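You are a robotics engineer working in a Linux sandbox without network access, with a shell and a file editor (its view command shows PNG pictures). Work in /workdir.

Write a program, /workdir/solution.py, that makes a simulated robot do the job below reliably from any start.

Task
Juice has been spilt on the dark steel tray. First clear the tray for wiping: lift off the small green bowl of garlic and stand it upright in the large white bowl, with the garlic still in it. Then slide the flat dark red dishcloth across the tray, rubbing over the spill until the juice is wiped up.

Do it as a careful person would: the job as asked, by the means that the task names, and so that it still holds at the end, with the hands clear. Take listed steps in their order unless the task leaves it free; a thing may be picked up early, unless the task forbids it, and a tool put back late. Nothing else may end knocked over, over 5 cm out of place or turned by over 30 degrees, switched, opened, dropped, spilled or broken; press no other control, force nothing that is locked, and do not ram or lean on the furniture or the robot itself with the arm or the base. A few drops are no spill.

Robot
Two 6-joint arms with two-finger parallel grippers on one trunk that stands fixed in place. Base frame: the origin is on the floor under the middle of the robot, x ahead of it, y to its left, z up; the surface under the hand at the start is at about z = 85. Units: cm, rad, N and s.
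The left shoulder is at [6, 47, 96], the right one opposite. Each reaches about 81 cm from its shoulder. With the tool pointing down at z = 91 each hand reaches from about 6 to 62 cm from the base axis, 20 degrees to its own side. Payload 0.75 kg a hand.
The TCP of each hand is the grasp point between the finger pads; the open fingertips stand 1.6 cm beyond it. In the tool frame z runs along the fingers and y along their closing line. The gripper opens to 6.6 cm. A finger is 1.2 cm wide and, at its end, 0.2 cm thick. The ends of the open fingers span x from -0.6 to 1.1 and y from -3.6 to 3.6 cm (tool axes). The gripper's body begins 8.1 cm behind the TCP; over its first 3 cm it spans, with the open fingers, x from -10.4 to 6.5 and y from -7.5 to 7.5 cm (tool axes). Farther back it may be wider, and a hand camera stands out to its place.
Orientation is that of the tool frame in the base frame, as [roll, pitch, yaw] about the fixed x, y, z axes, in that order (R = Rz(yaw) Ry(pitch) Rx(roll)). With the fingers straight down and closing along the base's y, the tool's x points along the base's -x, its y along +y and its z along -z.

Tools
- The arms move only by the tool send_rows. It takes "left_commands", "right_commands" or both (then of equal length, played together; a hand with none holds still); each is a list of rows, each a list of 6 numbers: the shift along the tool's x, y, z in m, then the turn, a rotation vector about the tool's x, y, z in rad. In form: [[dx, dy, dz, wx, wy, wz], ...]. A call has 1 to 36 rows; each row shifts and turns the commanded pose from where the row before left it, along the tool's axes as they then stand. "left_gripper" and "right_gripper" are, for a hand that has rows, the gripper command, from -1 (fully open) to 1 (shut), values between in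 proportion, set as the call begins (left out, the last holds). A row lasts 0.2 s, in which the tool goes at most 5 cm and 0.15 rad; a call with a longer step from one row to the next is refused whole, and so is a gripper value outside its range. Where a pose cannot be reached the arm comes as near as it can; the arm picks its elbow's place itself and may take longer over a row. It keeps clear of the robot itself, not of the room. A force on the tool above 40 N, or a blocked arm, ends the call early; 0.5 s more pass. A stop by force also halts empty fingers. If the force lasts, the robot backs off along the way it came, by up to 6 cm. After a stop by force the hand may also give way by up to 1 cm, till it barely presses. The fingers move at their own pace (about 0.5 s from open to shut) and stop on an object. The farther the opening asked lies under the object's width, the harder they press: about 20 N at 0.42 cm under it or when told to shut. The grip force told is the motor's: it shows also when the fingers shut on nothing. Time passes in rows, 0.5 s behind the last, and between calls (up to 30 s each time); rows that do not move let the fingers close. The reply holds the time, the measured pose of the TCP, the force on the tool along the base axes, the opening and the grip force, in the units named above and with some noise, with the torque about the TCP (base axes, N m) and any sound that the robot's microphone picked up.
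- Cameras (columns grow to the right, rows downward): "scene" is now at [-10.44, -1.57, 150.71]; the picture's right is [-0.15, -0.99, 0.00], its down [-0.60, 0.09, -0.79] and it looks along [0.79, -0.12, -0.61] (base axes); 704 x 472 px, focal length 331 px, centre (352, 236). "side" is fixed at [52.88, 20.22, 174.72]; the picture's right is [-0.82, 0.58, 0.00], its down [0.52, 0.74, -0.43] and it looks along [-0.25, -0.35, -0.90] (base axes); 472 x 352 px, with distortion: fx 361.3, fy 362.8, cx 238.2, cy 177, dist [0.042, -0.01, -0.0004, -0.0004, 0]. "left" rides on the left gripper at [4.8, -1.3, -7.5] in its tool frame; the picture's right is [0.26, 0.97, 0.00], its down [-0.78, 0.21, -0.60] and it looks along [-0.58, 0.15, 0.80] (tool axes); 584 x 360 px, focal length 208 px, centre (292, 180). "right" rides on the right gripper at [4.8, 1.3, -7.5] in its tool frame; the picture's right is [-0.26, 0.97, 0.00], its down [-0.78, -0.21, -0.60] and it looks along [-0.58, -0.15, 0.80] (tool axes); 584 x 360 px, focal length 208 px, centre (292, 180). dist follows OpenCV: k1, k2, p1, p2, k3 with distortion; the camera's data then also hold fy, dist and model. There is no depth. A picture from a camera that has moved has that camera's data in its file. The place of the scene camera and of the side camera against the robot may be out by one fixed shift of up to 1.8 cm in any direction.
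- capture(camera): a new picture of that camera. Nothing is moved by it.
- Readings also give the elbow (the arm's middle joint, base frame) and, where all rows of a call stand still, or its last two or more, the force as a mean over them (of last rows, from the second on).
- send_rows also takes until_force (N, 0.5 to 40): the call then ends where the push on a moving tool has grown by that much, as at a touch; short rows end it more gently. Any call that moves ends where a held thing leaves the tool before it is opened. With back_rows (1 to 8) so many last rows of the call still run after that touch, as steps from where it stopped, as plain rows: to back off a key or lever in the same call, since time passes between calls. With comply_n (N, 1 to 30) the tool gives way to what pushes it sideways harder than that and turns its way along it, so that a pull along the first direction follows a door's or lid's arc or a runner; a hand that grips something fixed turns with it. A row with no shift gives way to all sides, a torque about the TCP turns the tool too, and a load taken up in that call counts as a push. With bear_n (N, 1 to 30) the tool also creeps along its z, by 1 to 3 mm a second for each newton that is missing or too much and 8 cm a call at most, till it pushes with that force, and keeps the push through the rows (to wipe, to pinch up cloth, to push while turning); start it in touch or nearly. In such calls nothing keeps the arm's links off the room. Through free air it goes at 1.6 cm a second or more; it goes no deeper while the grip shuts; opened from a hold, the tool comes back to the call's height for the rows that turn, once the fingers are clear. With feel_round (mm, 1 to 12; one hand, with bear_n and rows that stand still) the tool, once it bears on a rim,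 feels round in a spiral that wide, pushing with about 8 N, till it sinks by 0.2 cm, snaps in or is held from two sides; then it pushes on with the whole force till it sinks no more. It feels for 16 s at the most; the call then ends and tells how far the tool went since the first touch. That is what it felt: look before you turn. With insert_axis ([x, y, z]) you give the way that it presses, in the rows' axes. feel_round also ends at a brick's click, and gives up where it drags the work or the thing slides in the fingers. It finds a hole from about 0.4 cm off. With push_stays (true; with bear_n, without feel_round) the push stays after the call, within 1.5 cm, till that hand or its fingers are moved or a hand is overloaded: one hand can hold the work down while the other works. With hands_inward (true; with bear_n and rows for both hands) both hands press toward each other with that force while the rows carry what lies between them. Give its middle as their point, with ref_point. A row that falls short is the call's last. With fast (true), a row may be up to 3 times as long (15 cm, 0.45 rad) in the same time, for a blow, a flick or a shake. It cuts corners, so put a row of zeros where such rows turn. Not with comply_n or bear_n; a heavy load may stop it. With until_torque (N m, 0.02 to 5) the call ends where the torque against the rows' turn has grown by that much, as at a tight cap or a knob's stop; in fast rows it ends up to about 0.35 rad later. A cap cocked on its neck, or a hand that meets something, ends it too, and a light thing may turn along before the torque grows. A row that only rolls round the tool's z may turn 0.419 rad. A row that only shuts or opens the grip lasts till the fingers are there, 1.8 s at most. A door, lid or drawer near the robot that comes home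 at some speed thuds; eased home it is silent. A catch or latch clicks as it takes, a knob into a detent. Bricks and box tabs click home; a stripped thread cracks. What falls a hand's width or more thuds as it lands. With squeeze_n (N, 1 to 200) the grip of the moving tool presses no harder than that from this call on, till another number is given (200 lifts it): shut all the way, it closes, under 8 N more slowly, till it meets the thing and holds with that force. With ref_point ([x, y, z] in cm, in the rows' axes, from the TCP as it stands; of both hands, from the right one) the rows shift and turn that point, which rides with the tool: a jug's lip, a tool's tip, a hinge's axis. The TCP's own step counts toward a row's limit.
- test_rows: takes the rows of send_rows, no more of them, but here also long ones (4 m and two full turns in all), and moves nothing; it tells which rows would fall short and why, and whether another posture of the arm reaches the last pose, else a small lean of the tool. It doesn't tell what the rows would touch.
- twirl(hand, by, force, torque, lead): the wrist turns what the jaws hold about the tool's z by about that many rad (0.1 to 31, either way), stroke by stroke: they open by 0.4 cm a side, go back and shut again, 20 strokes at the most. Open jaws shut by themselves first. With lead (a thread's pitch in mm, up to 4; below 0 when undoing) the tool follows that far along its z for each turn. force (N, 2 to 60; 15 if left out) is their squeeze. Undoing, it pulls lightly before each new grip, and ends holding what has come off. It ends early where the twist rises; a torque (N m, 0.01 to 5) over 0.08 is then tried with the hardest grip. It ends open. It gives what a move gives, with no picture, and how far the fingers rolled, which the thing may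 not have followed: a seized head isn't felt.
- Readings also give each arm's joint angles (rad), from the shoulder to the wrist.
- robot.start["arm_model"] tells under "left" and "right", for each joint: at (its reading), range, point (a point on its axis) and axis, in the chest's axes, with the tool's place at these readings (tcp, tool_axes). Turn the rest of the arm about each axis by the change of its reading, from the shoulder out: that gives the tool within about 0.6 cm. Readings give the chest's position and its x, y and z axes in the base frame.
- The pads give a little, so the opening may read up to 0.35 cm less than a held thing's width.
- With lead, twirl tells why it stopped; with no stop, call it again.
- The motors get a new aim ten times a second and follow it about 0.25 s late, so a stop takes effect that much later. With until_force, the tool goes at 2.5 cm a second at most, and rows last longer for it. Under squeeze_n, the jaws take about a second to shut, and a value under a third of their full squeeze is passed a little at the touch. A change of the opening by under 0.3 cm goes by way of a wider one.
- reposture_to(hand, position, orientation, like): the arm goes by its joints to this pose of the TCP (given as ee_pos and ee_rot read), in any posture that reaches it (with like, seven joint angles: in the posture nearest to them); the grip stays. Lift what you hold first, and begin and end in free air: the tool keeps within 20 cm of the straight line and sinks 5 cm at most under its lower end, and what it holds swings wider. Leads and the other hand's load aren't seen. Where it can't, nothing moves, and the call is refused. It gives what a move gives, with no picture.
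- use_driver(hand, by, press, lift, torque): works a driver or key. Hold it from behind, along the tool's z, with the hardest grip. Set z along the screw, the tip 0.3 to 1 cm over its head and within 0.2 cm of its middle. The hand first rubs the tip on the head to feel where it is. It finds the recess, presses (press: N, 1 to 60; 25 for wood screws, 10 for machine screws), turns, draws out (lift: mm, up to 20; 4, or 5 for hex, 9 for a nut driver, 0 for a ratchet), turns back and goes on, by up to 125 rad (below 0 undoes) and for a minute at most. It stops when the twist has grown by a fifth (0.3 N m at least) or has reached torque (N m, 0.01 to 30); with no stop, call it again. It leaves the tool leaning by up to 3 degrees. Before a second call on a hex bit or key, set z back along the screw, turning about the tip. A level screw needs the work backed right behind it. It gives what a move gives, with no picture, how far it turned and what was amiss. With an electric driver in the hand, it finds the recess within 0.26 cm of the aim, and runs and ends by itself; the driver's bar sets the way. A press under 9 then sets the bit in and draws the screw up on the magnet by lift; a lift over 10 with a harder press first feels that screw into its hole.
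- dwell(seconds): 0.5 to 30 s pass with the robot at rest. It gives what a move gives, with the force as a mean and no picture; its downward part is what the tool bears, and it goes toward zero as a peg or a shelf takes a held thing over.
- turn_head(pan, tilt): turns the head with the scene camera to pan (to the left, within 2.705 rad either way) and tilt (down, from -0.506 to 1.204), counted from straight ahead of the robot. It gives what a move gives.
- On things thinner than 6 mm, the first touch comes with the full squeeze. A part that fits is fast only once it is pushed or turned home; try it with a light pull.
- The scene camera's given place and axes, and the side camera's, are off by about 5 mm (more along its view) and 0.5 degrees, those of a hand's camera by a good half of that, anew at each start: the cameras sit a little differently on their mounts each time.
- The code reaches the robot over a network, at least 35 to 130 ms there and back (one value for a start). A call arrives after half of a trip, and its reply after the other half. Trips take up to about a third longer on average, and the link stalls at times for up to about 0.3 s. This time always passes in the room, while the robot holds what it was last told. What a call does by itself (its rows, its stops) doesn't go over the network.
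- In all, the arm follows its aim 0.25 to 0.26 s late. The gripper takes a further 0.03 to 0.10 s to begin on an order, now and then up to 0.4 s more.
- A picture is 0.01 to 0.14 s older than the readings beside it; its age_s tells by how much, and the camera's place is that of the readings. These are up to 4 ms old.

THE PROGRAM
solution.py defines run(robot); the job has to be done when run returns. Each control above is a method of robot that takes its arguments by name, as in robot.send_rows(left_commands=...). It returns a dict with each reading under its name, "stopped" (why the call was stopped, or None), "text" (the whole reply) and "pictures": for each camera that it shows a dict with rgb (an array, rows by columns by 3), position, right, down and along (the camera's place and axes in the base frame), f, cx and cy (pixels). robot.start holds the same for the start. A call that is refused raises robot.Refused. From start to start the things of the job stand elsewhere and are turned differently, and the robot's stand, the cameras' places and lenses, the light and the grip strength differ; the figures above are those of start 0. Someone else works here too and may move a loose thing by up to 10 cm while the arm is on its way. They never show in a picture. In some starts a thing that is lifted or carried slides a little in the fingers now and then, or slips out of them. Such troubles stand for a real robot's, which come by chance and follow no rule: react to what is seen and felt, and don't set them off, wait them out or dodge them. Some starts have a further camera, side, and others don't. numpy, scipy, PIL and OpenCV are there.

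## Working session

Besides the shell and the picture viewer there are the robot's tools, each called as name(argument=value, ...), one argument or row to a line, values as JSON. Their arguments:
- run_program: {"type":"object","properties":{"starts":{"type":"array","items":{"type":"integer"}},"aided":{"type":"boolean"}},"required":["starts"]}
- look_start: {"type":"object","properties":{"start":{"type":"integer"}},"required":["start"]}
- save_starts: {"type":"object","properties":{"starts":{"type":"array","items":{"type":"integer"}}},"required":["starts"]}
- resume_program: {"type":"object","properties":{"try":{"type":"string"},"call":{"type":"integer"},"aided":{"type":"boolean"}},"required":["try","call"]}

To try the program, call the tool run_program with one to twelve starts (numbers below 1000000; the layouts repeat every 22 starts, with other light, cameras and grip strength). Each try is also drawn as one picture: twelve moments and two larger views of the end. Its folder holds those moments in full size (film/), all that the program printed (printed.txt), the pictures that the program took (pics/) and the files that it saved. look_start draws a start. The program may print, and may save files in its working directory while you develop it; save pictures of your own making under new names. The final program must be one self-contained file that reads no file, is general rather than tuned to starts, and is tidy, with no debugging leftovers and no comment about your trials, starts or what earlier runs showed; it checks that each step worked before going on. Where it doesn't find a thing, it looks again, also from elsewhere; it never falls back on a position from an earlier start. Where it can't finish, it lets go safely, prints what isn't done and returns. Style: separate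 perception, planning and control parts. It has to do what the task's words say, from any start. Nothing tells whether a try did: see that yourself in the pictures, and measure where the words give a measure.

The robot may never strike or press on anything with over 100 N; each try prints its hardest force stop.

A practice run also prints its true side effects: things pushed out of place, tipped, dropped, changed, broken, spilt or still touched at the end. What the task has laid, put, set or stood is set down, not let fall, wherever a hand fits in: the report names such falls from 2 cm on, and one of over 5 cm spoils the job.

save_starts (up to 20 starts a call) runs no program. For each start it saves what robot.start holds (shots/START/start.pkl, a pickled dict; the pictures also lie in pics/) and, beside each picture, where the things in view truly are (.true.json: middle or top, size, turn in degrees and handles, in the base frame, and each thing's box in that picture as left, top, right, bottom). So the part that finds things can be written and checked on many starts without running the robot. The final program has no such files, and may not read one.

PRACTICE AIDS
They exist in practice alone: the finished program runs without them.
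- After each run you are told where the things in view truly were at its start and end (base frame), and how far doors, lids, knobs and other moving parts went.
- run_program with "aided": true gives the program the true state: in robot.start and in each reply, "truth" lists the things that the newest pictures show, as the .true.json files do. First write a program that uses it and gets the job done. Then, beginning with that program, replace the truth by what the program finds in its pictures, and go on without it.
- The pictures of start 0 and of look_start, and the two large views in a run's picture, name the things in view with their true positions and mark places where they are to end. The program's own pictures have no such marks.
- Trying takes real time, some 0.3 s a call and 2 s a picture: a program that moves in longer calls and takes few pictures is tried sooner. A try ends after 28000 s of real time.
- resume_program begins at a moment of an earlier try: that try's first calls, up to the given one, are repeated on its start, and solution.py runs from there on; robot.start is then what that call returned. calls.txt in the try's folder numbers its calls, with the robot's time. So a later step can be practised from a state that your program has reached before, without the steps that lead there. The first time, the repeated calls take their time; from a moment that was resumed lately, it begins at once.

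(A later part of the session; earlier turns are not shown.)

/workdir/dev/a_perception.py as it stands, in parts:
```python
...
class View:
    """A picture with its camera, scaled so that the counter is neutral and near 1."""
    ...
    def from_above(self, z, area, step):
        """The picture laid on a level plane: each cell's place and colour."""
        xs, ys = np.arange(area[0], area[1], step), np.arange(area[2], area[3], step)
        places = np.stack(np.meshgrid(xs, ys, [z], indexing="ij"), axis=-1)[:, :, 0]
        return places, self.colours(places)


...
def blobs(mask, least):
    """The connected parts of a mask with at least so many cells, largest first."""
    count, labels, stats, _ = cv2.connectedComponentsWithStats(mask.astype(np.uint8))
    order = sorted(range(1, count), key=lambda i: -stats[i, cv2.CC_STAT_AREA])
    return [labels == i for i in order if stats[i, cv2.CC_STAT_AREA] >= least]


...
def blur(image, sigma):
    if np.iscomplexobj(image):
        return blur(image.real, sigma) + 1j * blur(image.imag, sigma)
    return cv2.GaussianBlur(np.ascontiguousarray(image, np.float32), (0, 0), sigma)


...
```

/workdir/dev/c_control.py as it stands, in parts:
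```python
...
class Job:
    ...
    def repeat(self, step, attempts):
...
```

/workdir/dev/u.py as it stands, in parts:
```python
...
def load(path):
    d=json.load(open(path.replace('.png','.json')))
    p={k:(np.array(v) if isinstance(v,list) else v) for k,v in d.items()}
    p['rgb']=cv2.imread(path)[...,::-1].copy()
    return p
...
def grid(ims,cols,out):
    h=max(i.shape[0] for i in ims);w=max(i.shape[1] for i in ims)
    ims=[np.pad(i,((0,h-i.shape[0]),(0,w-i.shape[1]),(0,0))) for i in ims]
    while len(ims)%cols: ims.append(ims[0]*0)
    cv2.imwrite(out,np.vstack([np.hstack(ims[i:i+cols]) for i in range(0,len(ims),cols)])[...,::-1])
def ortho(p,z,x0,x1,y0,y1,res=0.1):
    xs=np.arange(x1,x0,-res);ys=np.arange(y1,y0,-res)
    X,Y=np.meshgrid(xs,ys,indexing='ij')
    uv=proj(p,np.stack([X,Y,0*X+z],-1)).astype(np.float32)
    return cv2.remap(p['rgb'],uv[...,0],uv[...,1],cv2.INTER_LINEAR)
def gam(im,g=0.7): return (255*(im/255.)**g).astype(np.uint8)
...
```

```bash
cd /workdir && ls dev runs | head -150; d=$(ls -d runs/023*1021* ); echo $d; ls $d $d/pics; cat $d/printed.txt; cat $d/calls.txt | cut -c1-220
```

```text
dev:
__pycache__
a_perception.py
b_planning.py
build.sh
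c_control.py
ends.py
film.py
final_v1.py
final_v2.py
lib.py
mont.py
old1
old2
pics.py
prog.py
spy.py
summ.py
t1.py
t2.py
t3.py
t4.py
t5.py
t6.py
t7.py
t8.py
u.py

runs:
003_start4
004_start4
005_start1
005_start4
005_start9
006_start6
007_start6
008_start4
008_start8
009_start8
010_start8
011_start8
012_start0
012_start1
012_start10
012_start11
012_start2
012_start3
012_start5
012_start7
013_start11
014_start11
014_start12
014_start13
014_start14
014_start15
014_start16
015_start0
015_start1
015_start10
015_start12
015_start2
015_start4
015_start5
015_start6
015_start7
015_start9
016_start2
017_start0
017_start1
017_start12
017_start5
017_start6
017_start7
018_start10
018_start17
018_start18
018_start19
018_start20
018_start21
018_start8
019_start100
019_start101
019_start102
019_start103
019_start104
019_start105
019_start106
019_start107
019_start108
019_start109
019_start110
019_start111
020_start102
020_start106
020_start112
020_start113
020_start118
021_start106
021_start120
021_start121
021_start131
022_start106
023_start1012
023_start1013
023_start1014
023_start1015
023_start1016
023_start1017
023_start1018
023_start1019
023_start1020
023_start1021
023_start1022
023_start1023
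runs/023_start1021
runs/023_start1021:
calls.txt
film
film.png
pics
printed.txt
solution.py

runs/023_start1021/pics:
000_left.json
000_left.png
000_right.json
000_right.png
000_scene.json
000_scene.png
000_side.json
000_side.png
005_scene.json
005_scene.png
007_right.json
007_right.png
009_right.json
009_right.png
010_scene.json
010_scene.png
012_right.json
012_right.png
014_right.json
014_right.png
025_right.json
025_right.png
027_right.json
027_right.png
032_scene.json
032_scene.png
034_right.json
034_right.png
035_scene.json
035_scene.png
037_right.json
037_right.png
039_right.json
039_right.png
050_right.json
050_right.png
053_right.json
053_right.png
054_scene.json
054_scene.png
056_right.json
056_right.png
057_scene.json
057_scene.png
059_right.json
059_right.png
061_right.json
061_right.png
068_scene.json
068_scene.png
070_right.json
070_right.png
073_scene.json
073_scene.png
075_left.json
075_left.png
076_scene.json
076_scene.png
078_left.json
078_left.png
082_left.json
082_left.png
084_left.json
084_left.png
094_left.json
094_left.png
099_scene.json
099_scene.png
101_left.json
101_left.png
102_scene.json
102_scene.png
104_left.json
104_left.png
107_left.json
107_left.png
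110_left.json
110_left.png
119_left.json
119_left.png
123_scene.json
123_scene.png
Looking afresh: the green bowl has left the fingers.
The green bowl stands in the white one and the tray is wiped.
1 4.4 s send_rows
2 7.2 s send_rows
3 8.4 s turn_head
4 8.5 s capture
5 13.4 s send_rows
6 13.6 s capture
7 13.8 s capture
8 14.0 s capture
9 16.3 s send_rows
10 16.4 s capture
11 17.6 s send_rows
12 17.7 s capture
13 18.8 s send_rows
14 20.6 s send_rows
15 21.4 s send_rows
16 22.7 s send_rows
17 23.5 s send_rows
18 24.3 s send_rows
19 25.2 s send_rows
20 27.0 s send_rows
21 27.1 s capture
22 29.1 s send_rows
23 29.2 s capture
24 30.5 s send_rows
25 31.9 s send_rows
26 35.3 s send_rows
27 35.4 s capture
28 39.9 s send_rows
29 40.0 s capture
30 40.1 s capture
31 42.5 s send_rows
32 42.6 s capture
33 43.9 s send_rows
34 44.0 s capture
35 45.3 s send_rows
36 46.9 s send_rows
37 47.7 s send_rows
38 48.5 s send_rows
39 49.3 s send_rows
40 50.6 s send_rows
41 52.0 s send_rows
42 53.6 s send_rows
43 53.7 s capture
44 55.7 s send_rows
45 55.8 s capture
46 55.9 s capture
47 59.0 s send_rows
48 59.1 s capture
49 59.3 s capture
50 60.8 s send_rows
51 60.9 s capture
52 62.5 s send_rows
53 62.6 s capture
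54 65.5 s send_rows
55 66.7 s send_rows
56 69.1 s send_rows
57 71.7 s send_rows
58 71.8 s capture
59 74.8 s send_rows
60 74.9 s capture
61 77.3 s send_rows
62 77.4 s capture
63 81.5 s send_rows
64 81.5 s capture
65 81.7 s capture
66 82.7 s send_rows
67 82.8 s capture
68 84.5 s send_rows
69 87.0 s send_rows
70 87.1 s capture
71 90.3 s send_rows
72 90.4 s capture
73 98.2 s send_rows
74 106.0 s send_rows
75 113.8 s send_rows
76 121.6 s send_rows
77 123.0 s send_rows
78 123.1 s capture
79 125.0 s send_rows
80 126.8 s send_rows
81 130.0 s send_rows
82 130.1 s capture
83 134.0 s send_rows
84 134.1 s capture
85 134.2 s capture
86 135.2 s send_rows
87 135.3 s capture
88 137.2 s send_rows
89 139.8 s send_rows
90 139.8 s capture
91 143.1 s send_rows
92 143.2 s capture
93 151.0 s send_rows
94 158.8 s send_rows
95 166.6 s send_rows
96 174.4 s send_rows
97 175.8 s send_rows
98 175.8 s capture
99 178.0 s send_rows
100 179.9 s send_rows
101 183.1 s send_rows
102 183.2 s capture
```

```bash
cd /workdir && cat dev/mont.py dev/ends.py dev/pics.py dev/film.py dev/build.sh dev/summ.py; cat dev/lib.py | head -80; cat dev/spy.py
```

```text
import sys,pickle
import numpy as np, cv2
cam=sys.argv[1]; out=sys.argv[2]; cols=int(sys.argv[3]); starts=[int(a) for a in sys.argv[4:]]
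ims=[]
for s in starts:
    d=pickle.load(open(f'shots/{s}/start.pkl','rb'))
    im=d['pictures'][cam]['rgb'].copy()
    cv2.putText(im,str(s),(5,25),0,0.9,(255,255,0),2)
    ims.append(im)
while len(ims)%cols: ims.append(ims[0]*0)
M=np.vstack([np.hstack(ims[i:i+cols]) for i in range(0,len(ims),cols)])
cv2.imwrite(out,M[...,::-1])
"""end state of runs from the side camera (or scene): python3 dev/ends.py RUNPREFIX"""
import sys;sys.path.insert(0,'/workdir/dev')
from u import *
ims=[]
ds=[d for a in sys.argv[1:] for d in sorted(glob.glob(f'/workdir/runs/{a}*'),key=lambda d:int(d.split('start')[-1]))]
for d in ds:
    fs=[f for f in sorted(glob.glob(d+'/pics/*_side.png')) if '000_' not in f] or sorted(glob.glob(d+'/pics/*_scene.png'))
    im=gam(ortho(load(fs[-1]),86,17,75,-44,35,0.22),0.7).copy()
    cv2.putText(im,d.split('/')[-1],(5,255),0,0.5,(255,0,255),1);ims.append(im)
grid(ims,4,'/workdir/viz/a.png')
import sys;sys.path.insert(0,'/workdir/dev')
from u import *
d=sys.argv[1];cam=sys.argv[2];cols=int(sys.argv[3]);sel=sys.argv[4:]
ims=[]
for f in sorted(glob.glob(f'{d}/pics/*_{cam}.png')):
    n=os.path.basename(f)[:3]
    if sel and str(int(n)) not in sel: continue
    if not sel and n=='000': continue
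    im=cv2.imread(f)[...,::-1].copy();cv2.putText(im,n,(5,20),0,0.7,(255,255,0),2);ims.append(im)
grid(ims,cols,'/workdir/viz/a.png');print(len(ims))
"""amplified orange change on the tray, side camera, start vs each later picture"""
import sys;sys.path.insert(0,'/workdir/dev')
from u import *
ims=[]
ds=[d for a in sys.argv[2:] for d in sorted(glob.glob(f'/workdir/runs/{a}*'),key=lambda d:int(d.split('start')[-1]))]
for d in ds:
    fs=sorted(glob.glob(d+'/pics/*_side.png'))
    if len(fs)<2: continue
    o=lambda f: cv2.GaussianBlur(ortho(load(f),85.4,32,70,-10,34,0.2).astype(np.float32),(0,0),1.5)
    a=o(fs[0])
    for f in fs[-int(sys.argv[1]):]:
        b=o(f);dd=(b[...,0]-b[...,2])-(a[...,0]-a[...,2]);ab=b[...,0]-b[...,2]
        m=np.abs(dd)>40
        v=np.where(m,ab-np.median(ab[40:90,40:120]),dd)
        im=np.repeat(np.clip(128+v*14,0,255).astype(np.uint8)[...,None],3,2).copy()
        cv2.putText(im,d.split('/')[-1],(5,15),0,0.45,(255,0,255),1);ims.append(im)
grid(ims,6,'/workdir/viz/a.png')
#!/bin/bash
cd /workdir
cat dev/a_perception.py dev/b_planning.py dev/c_control.py > dev/prog.py
if [ "$1" = final ]; then grep -vE '^ *(log\(|DEBUG_|if DEBUG_)|self.robot = robot  # dev' dev/prog.py > solution.py; else
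cat dev/prog.py > solution.py
cat >> solution.py <<'F'

import sys; sys.path.insert(0,'/workdir/dev')
from spy import *
_run=run
def run(robot):
    import contextlib,traceback
    with open('log.txt','w') as f, contextlib.redirect_stdout(f):
        try: _run(Spy(robot))
        except Done: pass
        except Exception: traceback.print_exc(file=f)
    print(open('log.txt').read().strip().split('\n')[-1][:200])
F
fi
python3 -m py_compile solution.py
import pickle,json,glob,os
import numpy as np
from PIL import Image, ImageDraw
ims=[]
for s in sorted(int(x) for x in os.listdir('shots')):
    if not os.path.exists(f'shots/{s}/start.pkl'): continue
    d=pickle.load(open(f'shots/{s}/start.pkl','rb'))
    T={}
    for f in glob.glob(f'shots/{s}/pics/*.true.json'):
        for t in json.load(open(f))['things']: T[t['name']]=t
    g=T.get('green bowl',{});w=T.get('large white bowl',{});tr=T.get('dark steel tray',{});c=T.get('dark red dishcloth',{})
    print(s,list(d['pictures']),'L',d['left_ee_pos'],'R',d['right_ee_pos'],d['head pan, tilt'],d['pictures']['scene']['position'],d['pictures']['scene']['f'],d['pictures']['scene']['rgb'].shape)
    print('   G',g.get('centre'),g.get('size'),'W',w.get('centre'),w.get('size'),'T',tr.get('centre'),tr.get('size'),tr.get('yaw'),tr.get('foot_top_z'),'C',c.get('centre'))
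    print('   ',[(k,v.get('centre')) for k,v in T.items() if k not in('green bowl','large white bowl','dark steel tray','dark red dishcloth','mince bowl') and 'key' not in k])
import numpy as np, os, sys, pickle, time
from scipy.spatial.transform import Rotation as Rot
UP=np.array([0,0,1.])
def pose(r,h):
    return np.array(r[h+'_ee_pos'],float), Rot.from_euler('xyz',r[h+'_ee_rot']).as_matrix()
def rows_between(p0,R0,p1,R1,step=3.0,turn=0.12):
    rv=Rot.from_matrix(R0.T@R1).as_rotvec()
    n=int(max(1,np.ceil(np.linalg.norm(p1-p0)/step),np.ceil(np.linalg.norm(rv)/turn)))
    rows=[];R=R0
    for i in range(n):
        rows.append([*(R.T@(p1-p0)/n/100),*(rv/n)])
        R=R@Rot.from_rotvec(rv/n).as_matrix()
    return [[float(x) for x in r] for r in rows]
def lean(u,th):
    u=np.array([u[0],u[1],0.]);u/=np.linalg.norm(u);up=np.array([0,0,1.])
    z=np.sin(th)*u-np.cos(th)*up;y=np.cos(th)*u+np.sin(th)*up
    return np.column_stack([np.cross(y,z),y,z])
def truth(r): return {t['name']:t for t in r['truth']}
class Hand:
    def __init__(s,robot,h):
        s.robot=robot;s.h=h;s.p,s.R=pose(robot.start,h);s.r=robot.start
    def rep(s,tag=''):
        r=s.r;q,Q=pose(r,s.h);h=s.h
        print(tag,'t',r['clock'],'pos',q.round(2),'err',(q-s.p).round(2),np.degrees(Rot.from_matrix(Q@s.R.T).as_rotvec()).round(1),'F',r[h+'_force'],'w',r[h+'_width'],r[h+'_grip_force'],'q',r[h+'_joint angles'],r['stopped'],[ (k,r[k]) for k in r if 'sound' in k or 'heard' in k])
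    def go(s,p=None,R=None,grip=None,step=3.0,turn=0.12,tag='',hold=0,**kw):
        p=s.p if p is None else np.array(p,float); R=s.R if R is None else R
        rows=rows_between(s.p,s.R,p,R,step,turn)+[[0.]*6]*hold
        while rows:
            a={s.h+'_commands':rows[:36]};rows=rows[36:]
            if grip is not None:a[s.h+'_gripper']=float(np.clip(1-2*grip/6.6,-1,1))
            s.r=s.robot.send_rows(**a,**kw)
            if s.r['stopped']:break
        s.p,s.R=p,R;s.rep(tag)
        if s.r['stopped']:
            print(s.r['text']); s.p,s.R=pose(s.r,s.h)
        return s.r
    def settle(s,p,n=1):
        for i in range(n):
            q,_=pose(s.r,s.h); s.go(s.p+(np.array(p)-q),tag='  settle')
def show(robot,cam,names=('green bowl',)):
    r=robot.capture(camera=cam)
    if 'truth' in r:
        T=truth(r)
        for n in names:
            if n in T: print('   TRUE',{k:v for k,v in T[n].items() if k not in('box','size')})
    return r
"""development only: logs every call, with the truth where given; can let the bowl go in mid-carry to practise recovery"""
import numpy as np,sys,json,os
np.set_printoptions(precision=2,suppress=True,linewidth=200)
def log(*a): print(' *',*[(f'Rim{x.centre} n{x.normal} s{x.support:.2f}' if type(x).__name__=='Rim' else f'Rect{x.centre} {x.half*2} {np.degrees(x.yaw):.0f}' if type(x).__name__=='Rectangle' else (f'{x:.2f}' if isinstance(x,float) else x)) for x in a])
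def DEBUG_SIDE(robot):
    if 'side' in robot.start['pictures']: robot.capture(camera='side')
WHITE=[(41.4,-28.7),(49.5,-24.6),(28.4,-28.3),(49.3,-30.3),(47.5,-29.7),(46.1,-29.6),(43.1,-26.7),(36.3,-25.3),(47.8,-28.1),(46.5,-26.5),(49.3,-19.9),(54.1,-26.6),(45.7,-22.1),(35,-21.8),(39.1,-24.7),(39.6,-22.4),(50.5,-27.2),(49.8,-23.2),(32.5,-26.6),(41.3,-27.1),(40.2,-21.8),(44,-27.2)]
class Done(BaseException): pass
class Spy:
    def __init__(s,robot):
        s._r=robot;s.start=robot.start;s.Refused=robot.Refused;s.n=0;s.last={};s.prev=robot.start;s.drop=None;s.sighted=False
        s.cfg=json.load(open('/workdir/dev/drop.json')) if os.path.exists('/workdir/dev/drop.json') else {}
        for t in robot.start.get('truth',[]):
            if t['name']=='large white bowl':
                lay=int(np.argmin(np.linalg.norm(np.array(WHITE)-t['centre'][:2],axis=1)));s.drop=s.cfg.get(str(lay));print('layout',lay,'drop',s.drop)
    def __getattr__(s,name):
        f=getattr(s._r,name)
        def call(**kw):
            holding=s.prev['right_grip_force']>8 and s.prev['right_width']>0.12
            if name=='capture' and kw['camera']=='scene' and holding: s.sighted=True
            if name=='send_rows' and s.drop and s.sighted and holding and 'right_commands' in kw:
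                rows=kw['right_commands'];k=max(1,int(round(s.drop*len(rows))));s.drop=None
                f(right_commands=rows[:k]);f(right_commands=[[0]*6]*2,right_gripper=0.62);r=f(right_commands=[[0]*6],right_gripper=1.0);s.n+=2
                r=dict(r,stopped='let go for practice')
                if s.cfg.get('only'):
                    s._r.dwell(seconds=1.0);c=s._r.capture(camera='right');DEBUG_SIDE(s._r)
                    print('DROP from',r['right_ee_pos'],[(t['centre'],t.get('tilt')) for t in c['truth'] if t['name'] in('green bowl','large white bowl')]);raise Done()
            else: r=f(**kw)
            s.n+=1
            if 'right_width' in r: s.prev=r
            if name=='send_rows':
                for h in('left','right'):
                    if h+'_commands' in kw:
                        print(s.n,h[0],len(kw[h+'_commands']),'t',r['clock'],r[h+'_ee_pos'],'F',r[h+'_force'],'w',r[h+'_width'],r[h+'_grip_force'],'q4',r[h+'_joint angles'][3],(r['stopped'] or '')[:110],*[l for l in r['text'].split('\n') if 'sound' in l or 'heard' in l or 'thud' in l or 'out of reach' in l])
            elif name=='capture':
                out=[]
                for t in r.get('truth',[]):
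                    k={'green bowl':'G','large white bowl':'W','dark red dishcloth':'C','dark steel tray':'T'}.get(t['name'])
                    if k:
                        v=(t['centre'],t.get('tilt'),t.get('yaw'))
                        if s.last.get(k)!=v: out.append(f'{k}{v[0]} tilt {v[1]} yaw {v[2]}');s.last[k]=v
                print(s.n,'capture',kw['camera'],*out)
            return r
        return call
def DEBUG_LOOK(arm): arm.look()
def DEBUG_BOWL_ONLY(): return os.path.exists('/workdir/dev/drop.json')
```

```bash
cd /workdir && python3 -c "
import cv2,numpy as np
d='runs/023_start1021/pics/'
n=['014_right','025_right','027_right','034_right','037_right','039_right','050_right','070_right','075_left']
im=[cv2.imread(d+x+'.png') for x in n]
for i,x in zip(im,n): cv2.putText(i,x,(5,20),0,0.7,(255,0,255),2)
cv2.imwrite('viz/a.png',np.vstack([np.hstack(im[i:i+3]) for i in (0,3,6)]))
"
```

```text
(no output)
```

View /workdir/viz/a.png

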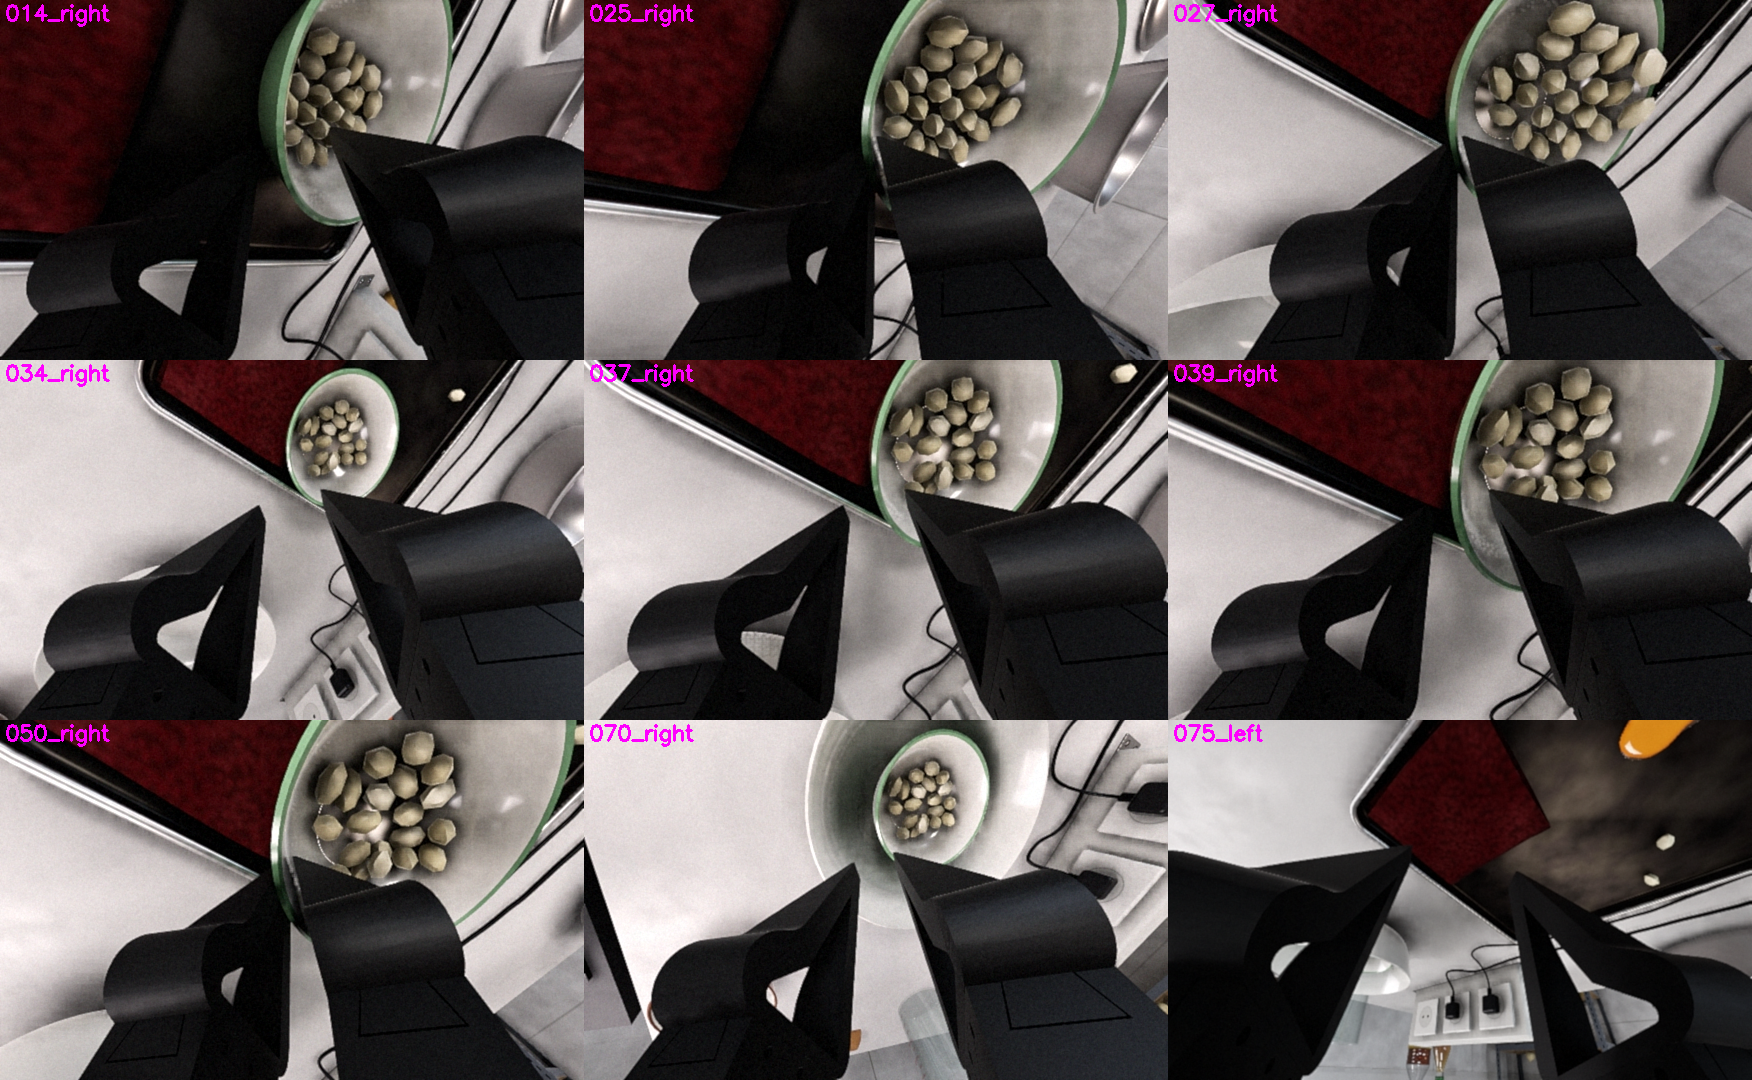

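```bash
cd /workdir && cat dev/u.py; python3 - <<'E'
import json,glob
f=glob.glob('shots/0/pics/*scene.true.json')[0]
for t in json.load(open(f))['things']:
    if any(k in t['name'] for k in('garlic','green','clove','cloth','tray','white','juice')): print(t)
E
ls runs/023_start1018/pics | grep png | tr '\n' ' '; python3 - <<'E'
import sys;sys.path.insert(0,'/workdir/dev')
from u import *
d='/workdir/runs/023_start1018/pics/'
fs=sorted(glob.glob(d+'*_left.png'))[1:]
ims=[]
for f in fs[-12:]:
    im=cv2.imread(f)[...,::-1].copy();im=gam(im,0.7).copy();cv2.putText(im,os.path.basename(f),(5,20),0,0.7,(255,255,0),2);ims.append(cv2.resize(im,None,fx=0.7,fy=0.7))
grid(ims,4,'/workdir/viz/a.png')
E
```

```text
import json,cv2,numpy as np,pickle,glob,os
def load(path):
    d=json.load(open(path.replace('.png','.json')))
    p={k:(np.array(v) if isinstance(v,list) else v) for k,v in d.items()}
    p['rgb']=cv2.imread(path)[...,::-1].copy()
    return p
def proj(p,X):
    d=np.asarray(X,float)-p['position']
    z=d@p['along']; x=d@p['right']/z; y=d@p['down']/z
    if 'dist' in p:
        k1,k2,p1,p2,k3=p['dist']; r2=x*x+y*y; k=1+k1*r2+k2*r2*r2+k3*r2**3
        x,y=x*k+2*p1*x*y+p2*(r2+2*x*x),y*k+p1*(r2+2*y*y)+2*p2*x*y
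    return np.stack([p['cx']+p['f']*x,p['cy']+p.get('fy',p['f'])*y],-1)
def circ(c,r,n=48):
    a=np.linspace(0,2*np.pi,n,endpoint=False)
    return np.array(c)+r*np.stack([np.cos(a),np.sin(a),0*a],-1)
def dots(im,P,col=(255,0,255),s=1,r=1):
    for u,v in P:
        if np.isfinite(u) and abs(u)<5000 and abs(v)<5000: cv2.circle(im,(int(round((u+.5)*s-.5)),int(round((v+.5)*s-.5))),r,col,-1)
def grid(ims,cols,out):
    h=max(i.shape[0] for i in ims);w=max(i.shape[1] for i in ims)
    ims=[np.pad(i,((0,h-i.shape[0]),(0,w-i.shape[1]),(0,0))) for i in ims]
    while len(ims)%cols: ims.append(ims[0]*0)
    cv2.imwrite(out,np.vstack([np.hstack(ims[i:i+cols]) for i in range(0,len(ims),cols)])[...,::-1])
def ortho(p,z,x0,x1,y0,y1,res=0.1):
    xs=np.arange(x1,x0,-res);ys=np.arange(y1,y0,-res)
    X,Y=np.meshgrid(xs,ys,indexing='ij')
    uv=proj(p,np.stack([X,Y,0*X+z],-1)).astype(np.float32)
    return cv2.remap(p['rgb'],uv[...,0],uv[...,1],cv2.INTER_LINEAR)
def gam(im,g=0.7): return (255*(im/255.)**g).astype(np.uint8)
def start(s):
    d=pickle.load(open(f'/workdir/shots/{s}/start.pkl','rb'));T={}
    for f in glob.glob(f'/workdir/shots/{s}/pics/*.true.json'):
        for t in json.load(open(f))['things']: T[t['name']]=t
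    return d,T
STARTS=[s for s in sorted(int(x) for x in os.listdir('/workdir/shots')) if os.path.exists(f'/workdir/shots/{s}/start.pkl')]
{'name': 'green bowl', 'centre': [56.5, 5.1, 88.0], 'size': [11.6, 11.3, 5.3], 'yaw': -90.0, 'tilt': 0, 'foot_top_z': [85.4, 90.7], 'box': [269, 250, 313, 286]}
{'name': 'dark red dishcloth', 'centre': [41.7, 1.8, 86.0], 'corners': [[48.0, -4.6, 85.7], [48.0, 8.0, 85.7], [35.6, 8.3, 85.7], [35.5, -4.2, 85.7]], 'top_z': 86.4, 'own_corners': [[35.6, 8.3, 85.7], [35.5, -4.2, 85.7], [36.0, -4.5, 86.3], [35.9, 8.0, 86.3]], 'lies_open': 0.52, 'box': [280, 294, 336, 344]}
{'name': 'large white bowl', 'centre': [41.4, -28.7, 89.3], 'size': [21.0, 20.5, 8.6], 'yaw': 10.0, 'tilt': 0, 'foot_top_z': [85.0, 93.6], 'box': [390, 254, 481, 327]}
{'name': 'dark steel tray', 'centre': [50.5, 13.1, 85.8], 'size': [38.5, 32.5, 1.6], 'yaw': -90.0, 'tilt': 0, 'foot_top_z': [85.0, 86.6], 'box': [163, 247, 344, 364]}
000_left.png 000_right.png 000_scene.png 000_side.png 005_scene.png 008_right.png 009_right.png 010_scene.png 012_right.png 014_right.png 025_right.png 028_right.png 038_scene.png 040_right.png 041_scene.png 043_right.png 045_right.png 056_right.png 059_right.png 060_scene.png 062_right.png 063_scene.png 065_right.png 067_right.png 074_scene.png 076_right.png 079_scene.png 081_left.png 082_scene.png 084_left.png 088_left.png 090_left.png 100_left.png 105_scene.png 107_left.png 108_scene.png 110_left.png 113_left.png 116_left.png 123_left.png 127_scene.png 
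```

View /workdir/viz/a.png

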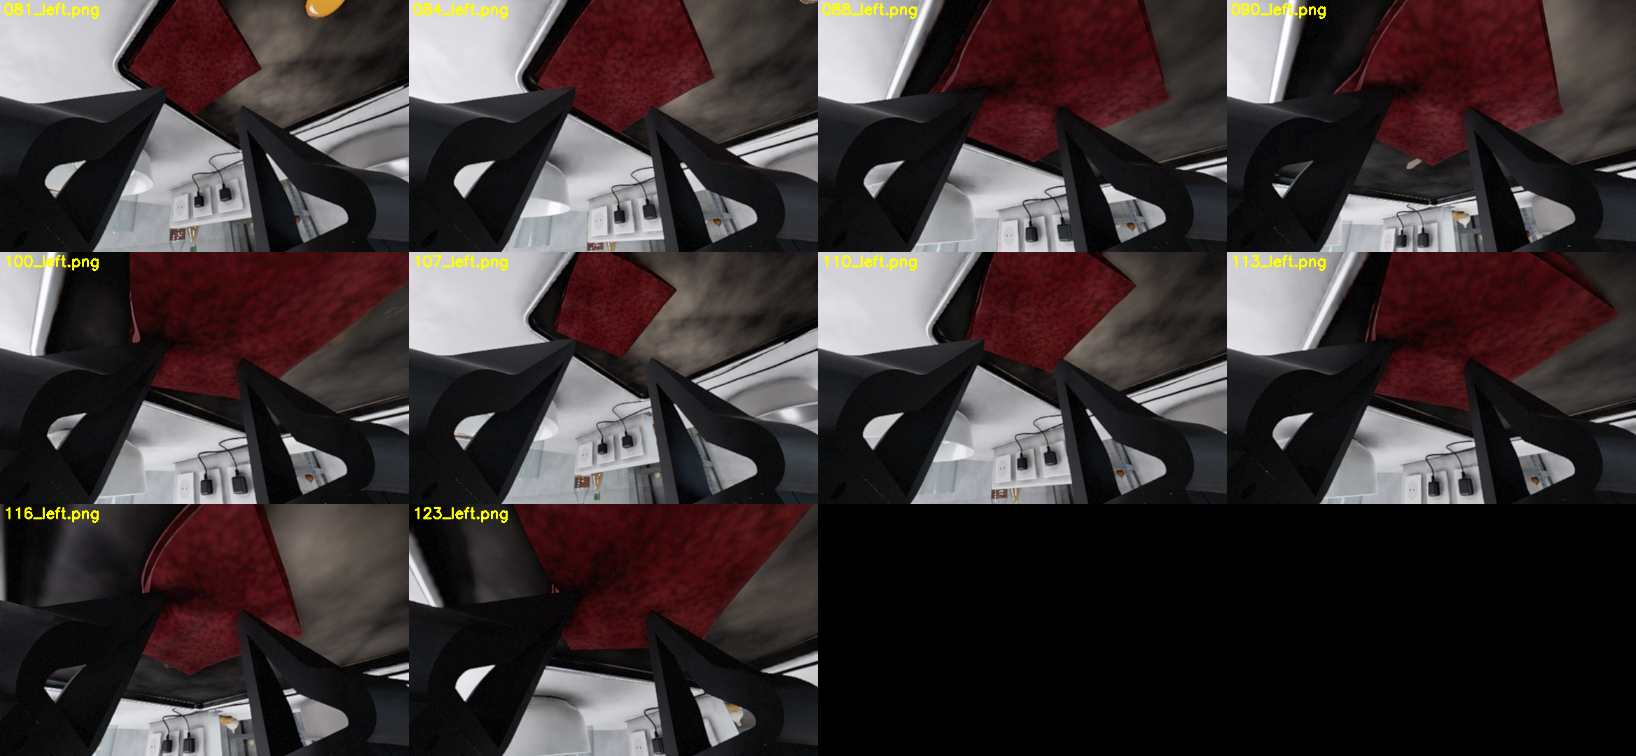

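```bash
cd /workdir && python3 - <<'E'
import sys;sys.path.insert(0,'/workdir/dev')
from u import *
ims=[]
for d in sorted(glob.glob('/workdir/runs/01[5-8]_*'))+['/workdir/runs/023_start1021']:
    fs=sorted(glob.glob(d+'/pics/*_scene.png'))
    im=ortho(load(fs[-1]),86,25,72,-44,33,0.22).copy()
    cv2.putText(im,d.split('/')[-1],(5,205),0,0.5,(255,0,255),1);ims.append(im)
grid(ims,5,'/workdir/viz/a.png')
E
```

```text
(no output)
```

View /workdir/viz/a.png

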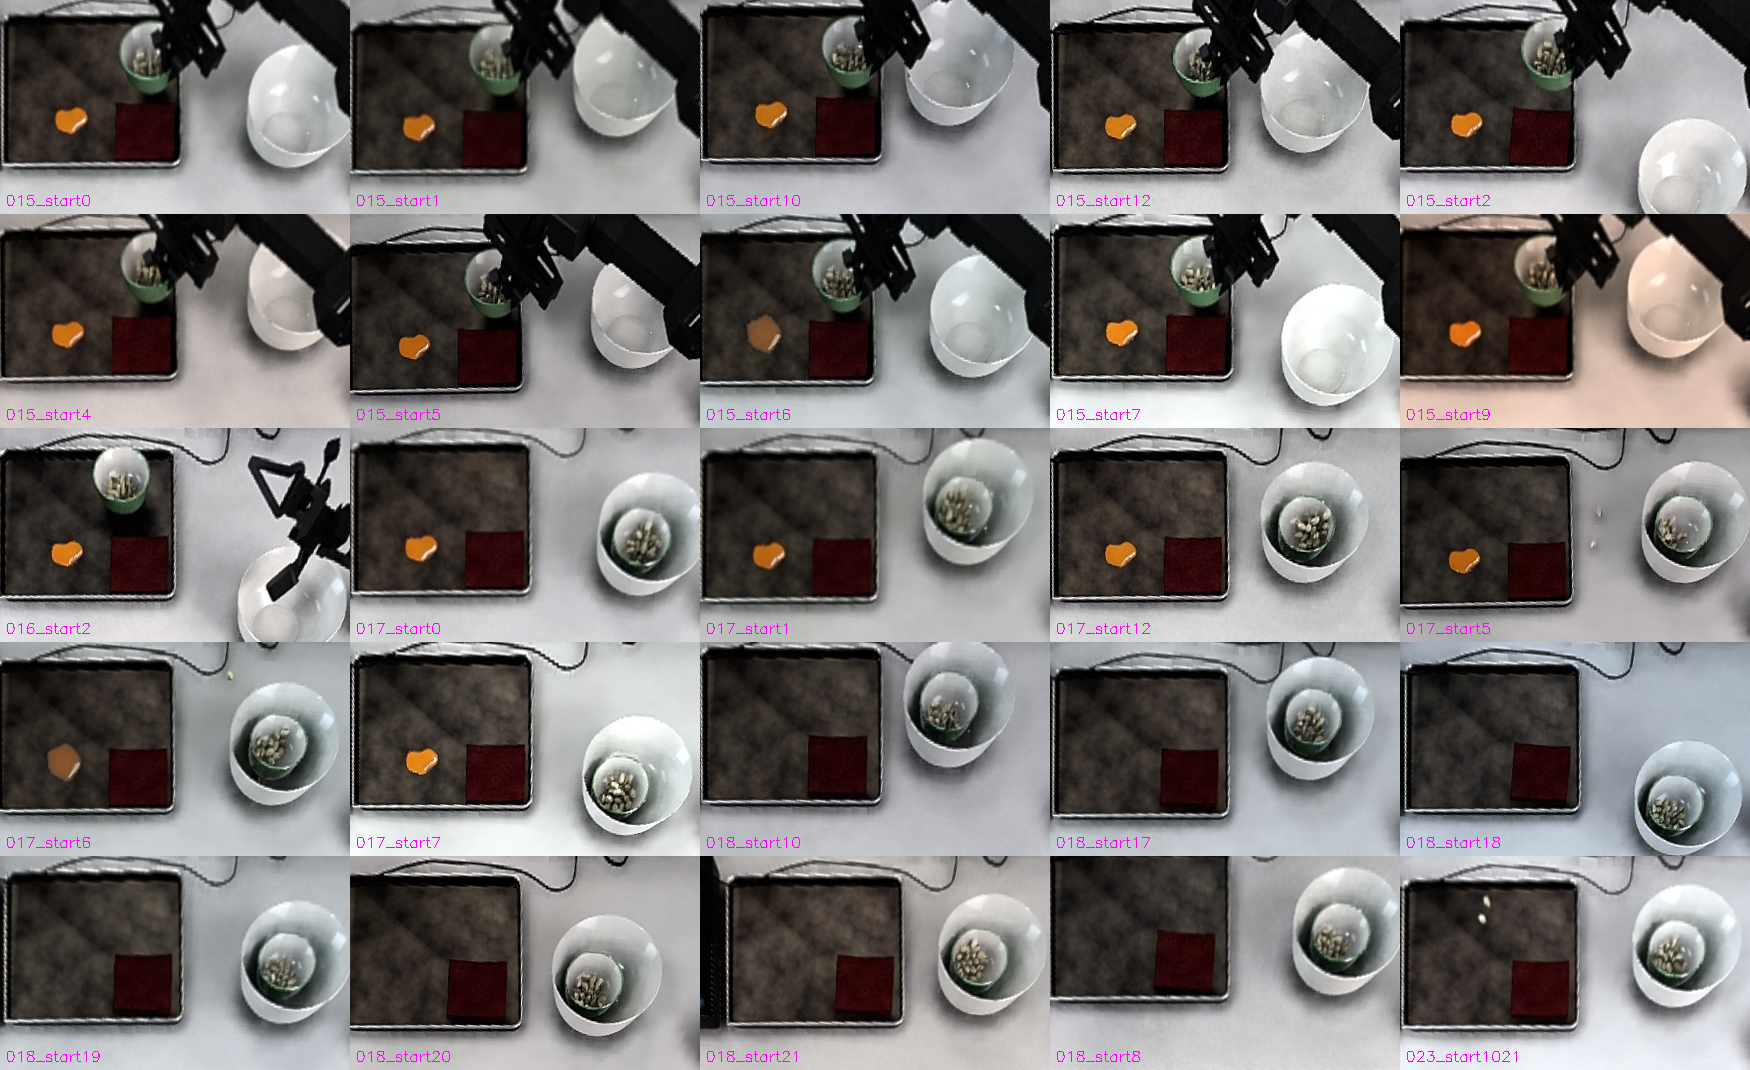

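```bash
cd /workdir && cat > dev/t9.py <<'E'
import sys;sys.path.insert(0,'/workdir/dev')
from u import *
from a_perception import *
ims=[]
for d in ['017_start5','017_start6','023_start1021','018_start10','015_start9','017_start7']:
    fs=sorted(glob.glob('/workdir/runs/'+d+'/pics/*_scene.png'))
    v=View(load(fs[-1]))
    P,C=v.from_above(85.7,(20,76,-50,34),0.2)
    C=blur(C,1.0)
    y=C[...,1]-C[...,2]
    y8=np.clip(128+y*600,0,255).astype(np.uint8)
    bg=cv2.medianBlur(y8,25)
    dy=(y8.astype(float)-bg)/600
    a=np.clip(C*220,0,255).astype(np.uint8)[::-1,::-1]
    b=np.repeat(np.clip(128+dy*1200,0,255).astype(np.uint8)[::-1,::-1,None],3,2)
    ims+=[a,b]
    for bl in blobs(dy>0.03,10)[:12]:
        print(d,P[bl].mean(0).round(1),round(bl.sum()*0.04,1),C[bl].mean(0).round(2),dy[bl].max().round(3))
grid(ims,4,'/workdir/viz/a.png')
E
python3 dev/t9.py
```

```text
017_start5 [43.1 19.  85.7] 16.0 [0.67 0.42 0.19] 0.19
017_start5 [ 50.1 -25.6  85.7] 8.8 [0.77 0.74 0.63] 0.073
017_start5 [ 48.8 -34.7  85.7] 6.6 [0.57 0.65 0.58] 0.067
017_start5 [ 54.6 -24.9  85.7] 3.4 [0.68 0.73 0.67] 0.048
017_start5 [ 53.8 -10.9  85.7] 3.1 [0.8  0.78 0.71] 0.113
017_start5 [ 48.6 -29.2  85.7] 2.4 [0.66 0.63 0.55] 0.078
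017_start5 [46.7 -9.6 85.7] 2.1 [0.93 0.92 0.86] 0.085
017_start5 [ 57.2 -30.2  85.7] 1.9 [0.8  0.86 0.8 ] 0.047
017_start5 [ 45.1 -29.5  85.7] 1.4 [0.46 0.53 0.46] 0.048
017_start5 [ 46.  -27.   85.7] 1.2 [0.5  0.54 0.45] 0.055
017_start5 [ 31.9 -46.9  85.7] 0.8 [0.46 0.34 0.29] 0.037
017_start5 [ 56.4 -32.6  85.7] 0.6 [0.76 0.82 0.77] 0.038
017_start6 [43.1 19.4 85.7] 8.2 [0.6  0.42 0.29] 0.075
017_start6 [47.7 17.1 85.7] 7.1 [0.58 0.4  0.27] 0.065
017_start6 [47.5 21.6 85.7] 4.0 [0.54 0.36 0.23] 0.08
017_start6 [ 65.  -17.7  85.7] 3.7 [0.83 0.82 0.75] 0.098
017_start6 [ 52.  -29.2  85.7] 2.7 [0.75 0.73 0.66] 0.052
017_start6 [ 44.2 -27.7  85.7] 2.6 [0.35 0.46 0.36] 0.05
017_start6 [ 45.  -31.7  85.7] 2.3 [0.57 0.64 0.58] 0.053
017_start6 [ 49.2 -34.4  85.7] 2.2 [0.57 0.64 0.59] 0.045
017_start6 [ 47.7 -24.   85.7] 2.1 [0.56 0.56 0.45] 0.047
017_start6 [ 52.7 -22.8  85.7] 1.5 [0.56 0.61 0.55] 0.038
017_start6 [ 48.1 -26.8  85.7] 1.3 [0.79 0.76 0.63] 0.055
017_start6 [ 45.3 -25.2  85.7] 0.6 [0.46 0.56 0.46] 0.038
023_start1021 [ 45.9 -27.2  85.7] 3.3 [0.46 0.53 0.44] 0.05
023_start1021 [ 53.  -27.2  85.7] 3.2 [0.73 0.7  0.61] 0.083
023_start1021 [ 49.  -33.4  85.7] 3.0 [0.54 0.61 0.55] 0.048
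023_start1021 [62.3 13.9 85.7] 3.0 [0.68 0.66 0.58] 0.082
023_start1021 [58.3 14.9 85.7] 1.8 [0.82 0.8  0.73] 0.065
023_start1021 [ 31.7 -48.9  85.7] 0.9 [0.45 0.3  0.24] 0.042
023_start1021 [ 47.7 -26.2  85.7] 0.4 [0.66 0.64 0.53] 0.035
018_start10 [ 57.7 -27.8  85.7] 2.9 [0.58 0.64 0.58] 0.043
018_start10 [ 61.6 -16.4  85.7] 2.8 [0.66 0.71 0.65] 0.042
018_start10 [ 58.  -21.9  85.7] 1.4 [0.69 0.66 0.57] 0.052
018_start10 [ 53.3 -20.3  85.7] 0.9 [0.45 0.53 0.42] 0.05
018_start10 [ 58.5 -18.7  85.7] 0.8 [0.89 0.87 0.78] 0.047
018_start10 [ 55.3 -17.5  85.7] 0.6 [0.65 0.66 0.56] 0.04
018_start10 [56.6 32.9 85.7] 0.6 [0.69 0.67 0.63] 0.04
015_start9 [54.2  0.5 85.7] 16.6 [0.36 0.48 0.34] 0.062
015_start9 [45.2 20.7 85.7] 10.7 [0.62 0.38 0.16] 0.172
015_start9 [47.4 16.3 85.7] 7.1 [0.69 0.44 0.22] 0.157
015_start9 [61.   7.7 85.7] 2.0 [0.43 0.47 0.4 ] 0.042
015_start9 [67.3  2.7 85.7] 1.4 [0.43 0.46 0.4 ] 0.052
015_start9 [65.2  6.6 85.7] 1.1 [0.35 0.36 0.29] 0.037
015_start9 [ 33.  -47.2  85.7] 1.0 [0.48 0.29 0.21] 0.045
017_start7 [45.3 19.2 85.7] 9.6 [0.64 0.41 0.19] 0.182
017_start7 [46.9 14.8 85.7] 7.5 [0.69 0.47 0.26] 0.168
017_start7 [ 38.6 -32.2  85.7] 4.0 [0.56 0.63 0.56] 0.058
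017_start7 [ 42.3 -28.3  85.7] 3.5 [0.67 0.65 0.55] 0.083
017_start7 [ 35.  -26.   85.7] 2.5 [0.48 0.5  0.41] 0.062
017_start7 [ 44.  -21.5  85.7] 2.0 [0.58 0.63 0.56] 0.043
017_start7 [ 39.7 -24.9  85.7] 1.8 [0.61 0.58 0.47] 0.052
017_start7 [ 42.4 -24.4  85.7] 1.8 [0.63 0.6  0.51] 0.07
017_start7 [ 37.6 -22.6  85.7] 1.4 [0.5  0.48 0.4 ] 0.057
017_start7 [ 36.4 -28.4  85.7] 0.9 [0.48 0.46 0.38] 0.05
017_start7 [ 38.9 -29.5  85.7] 0.9 [0.64 0.62 0.53] 0.052
```

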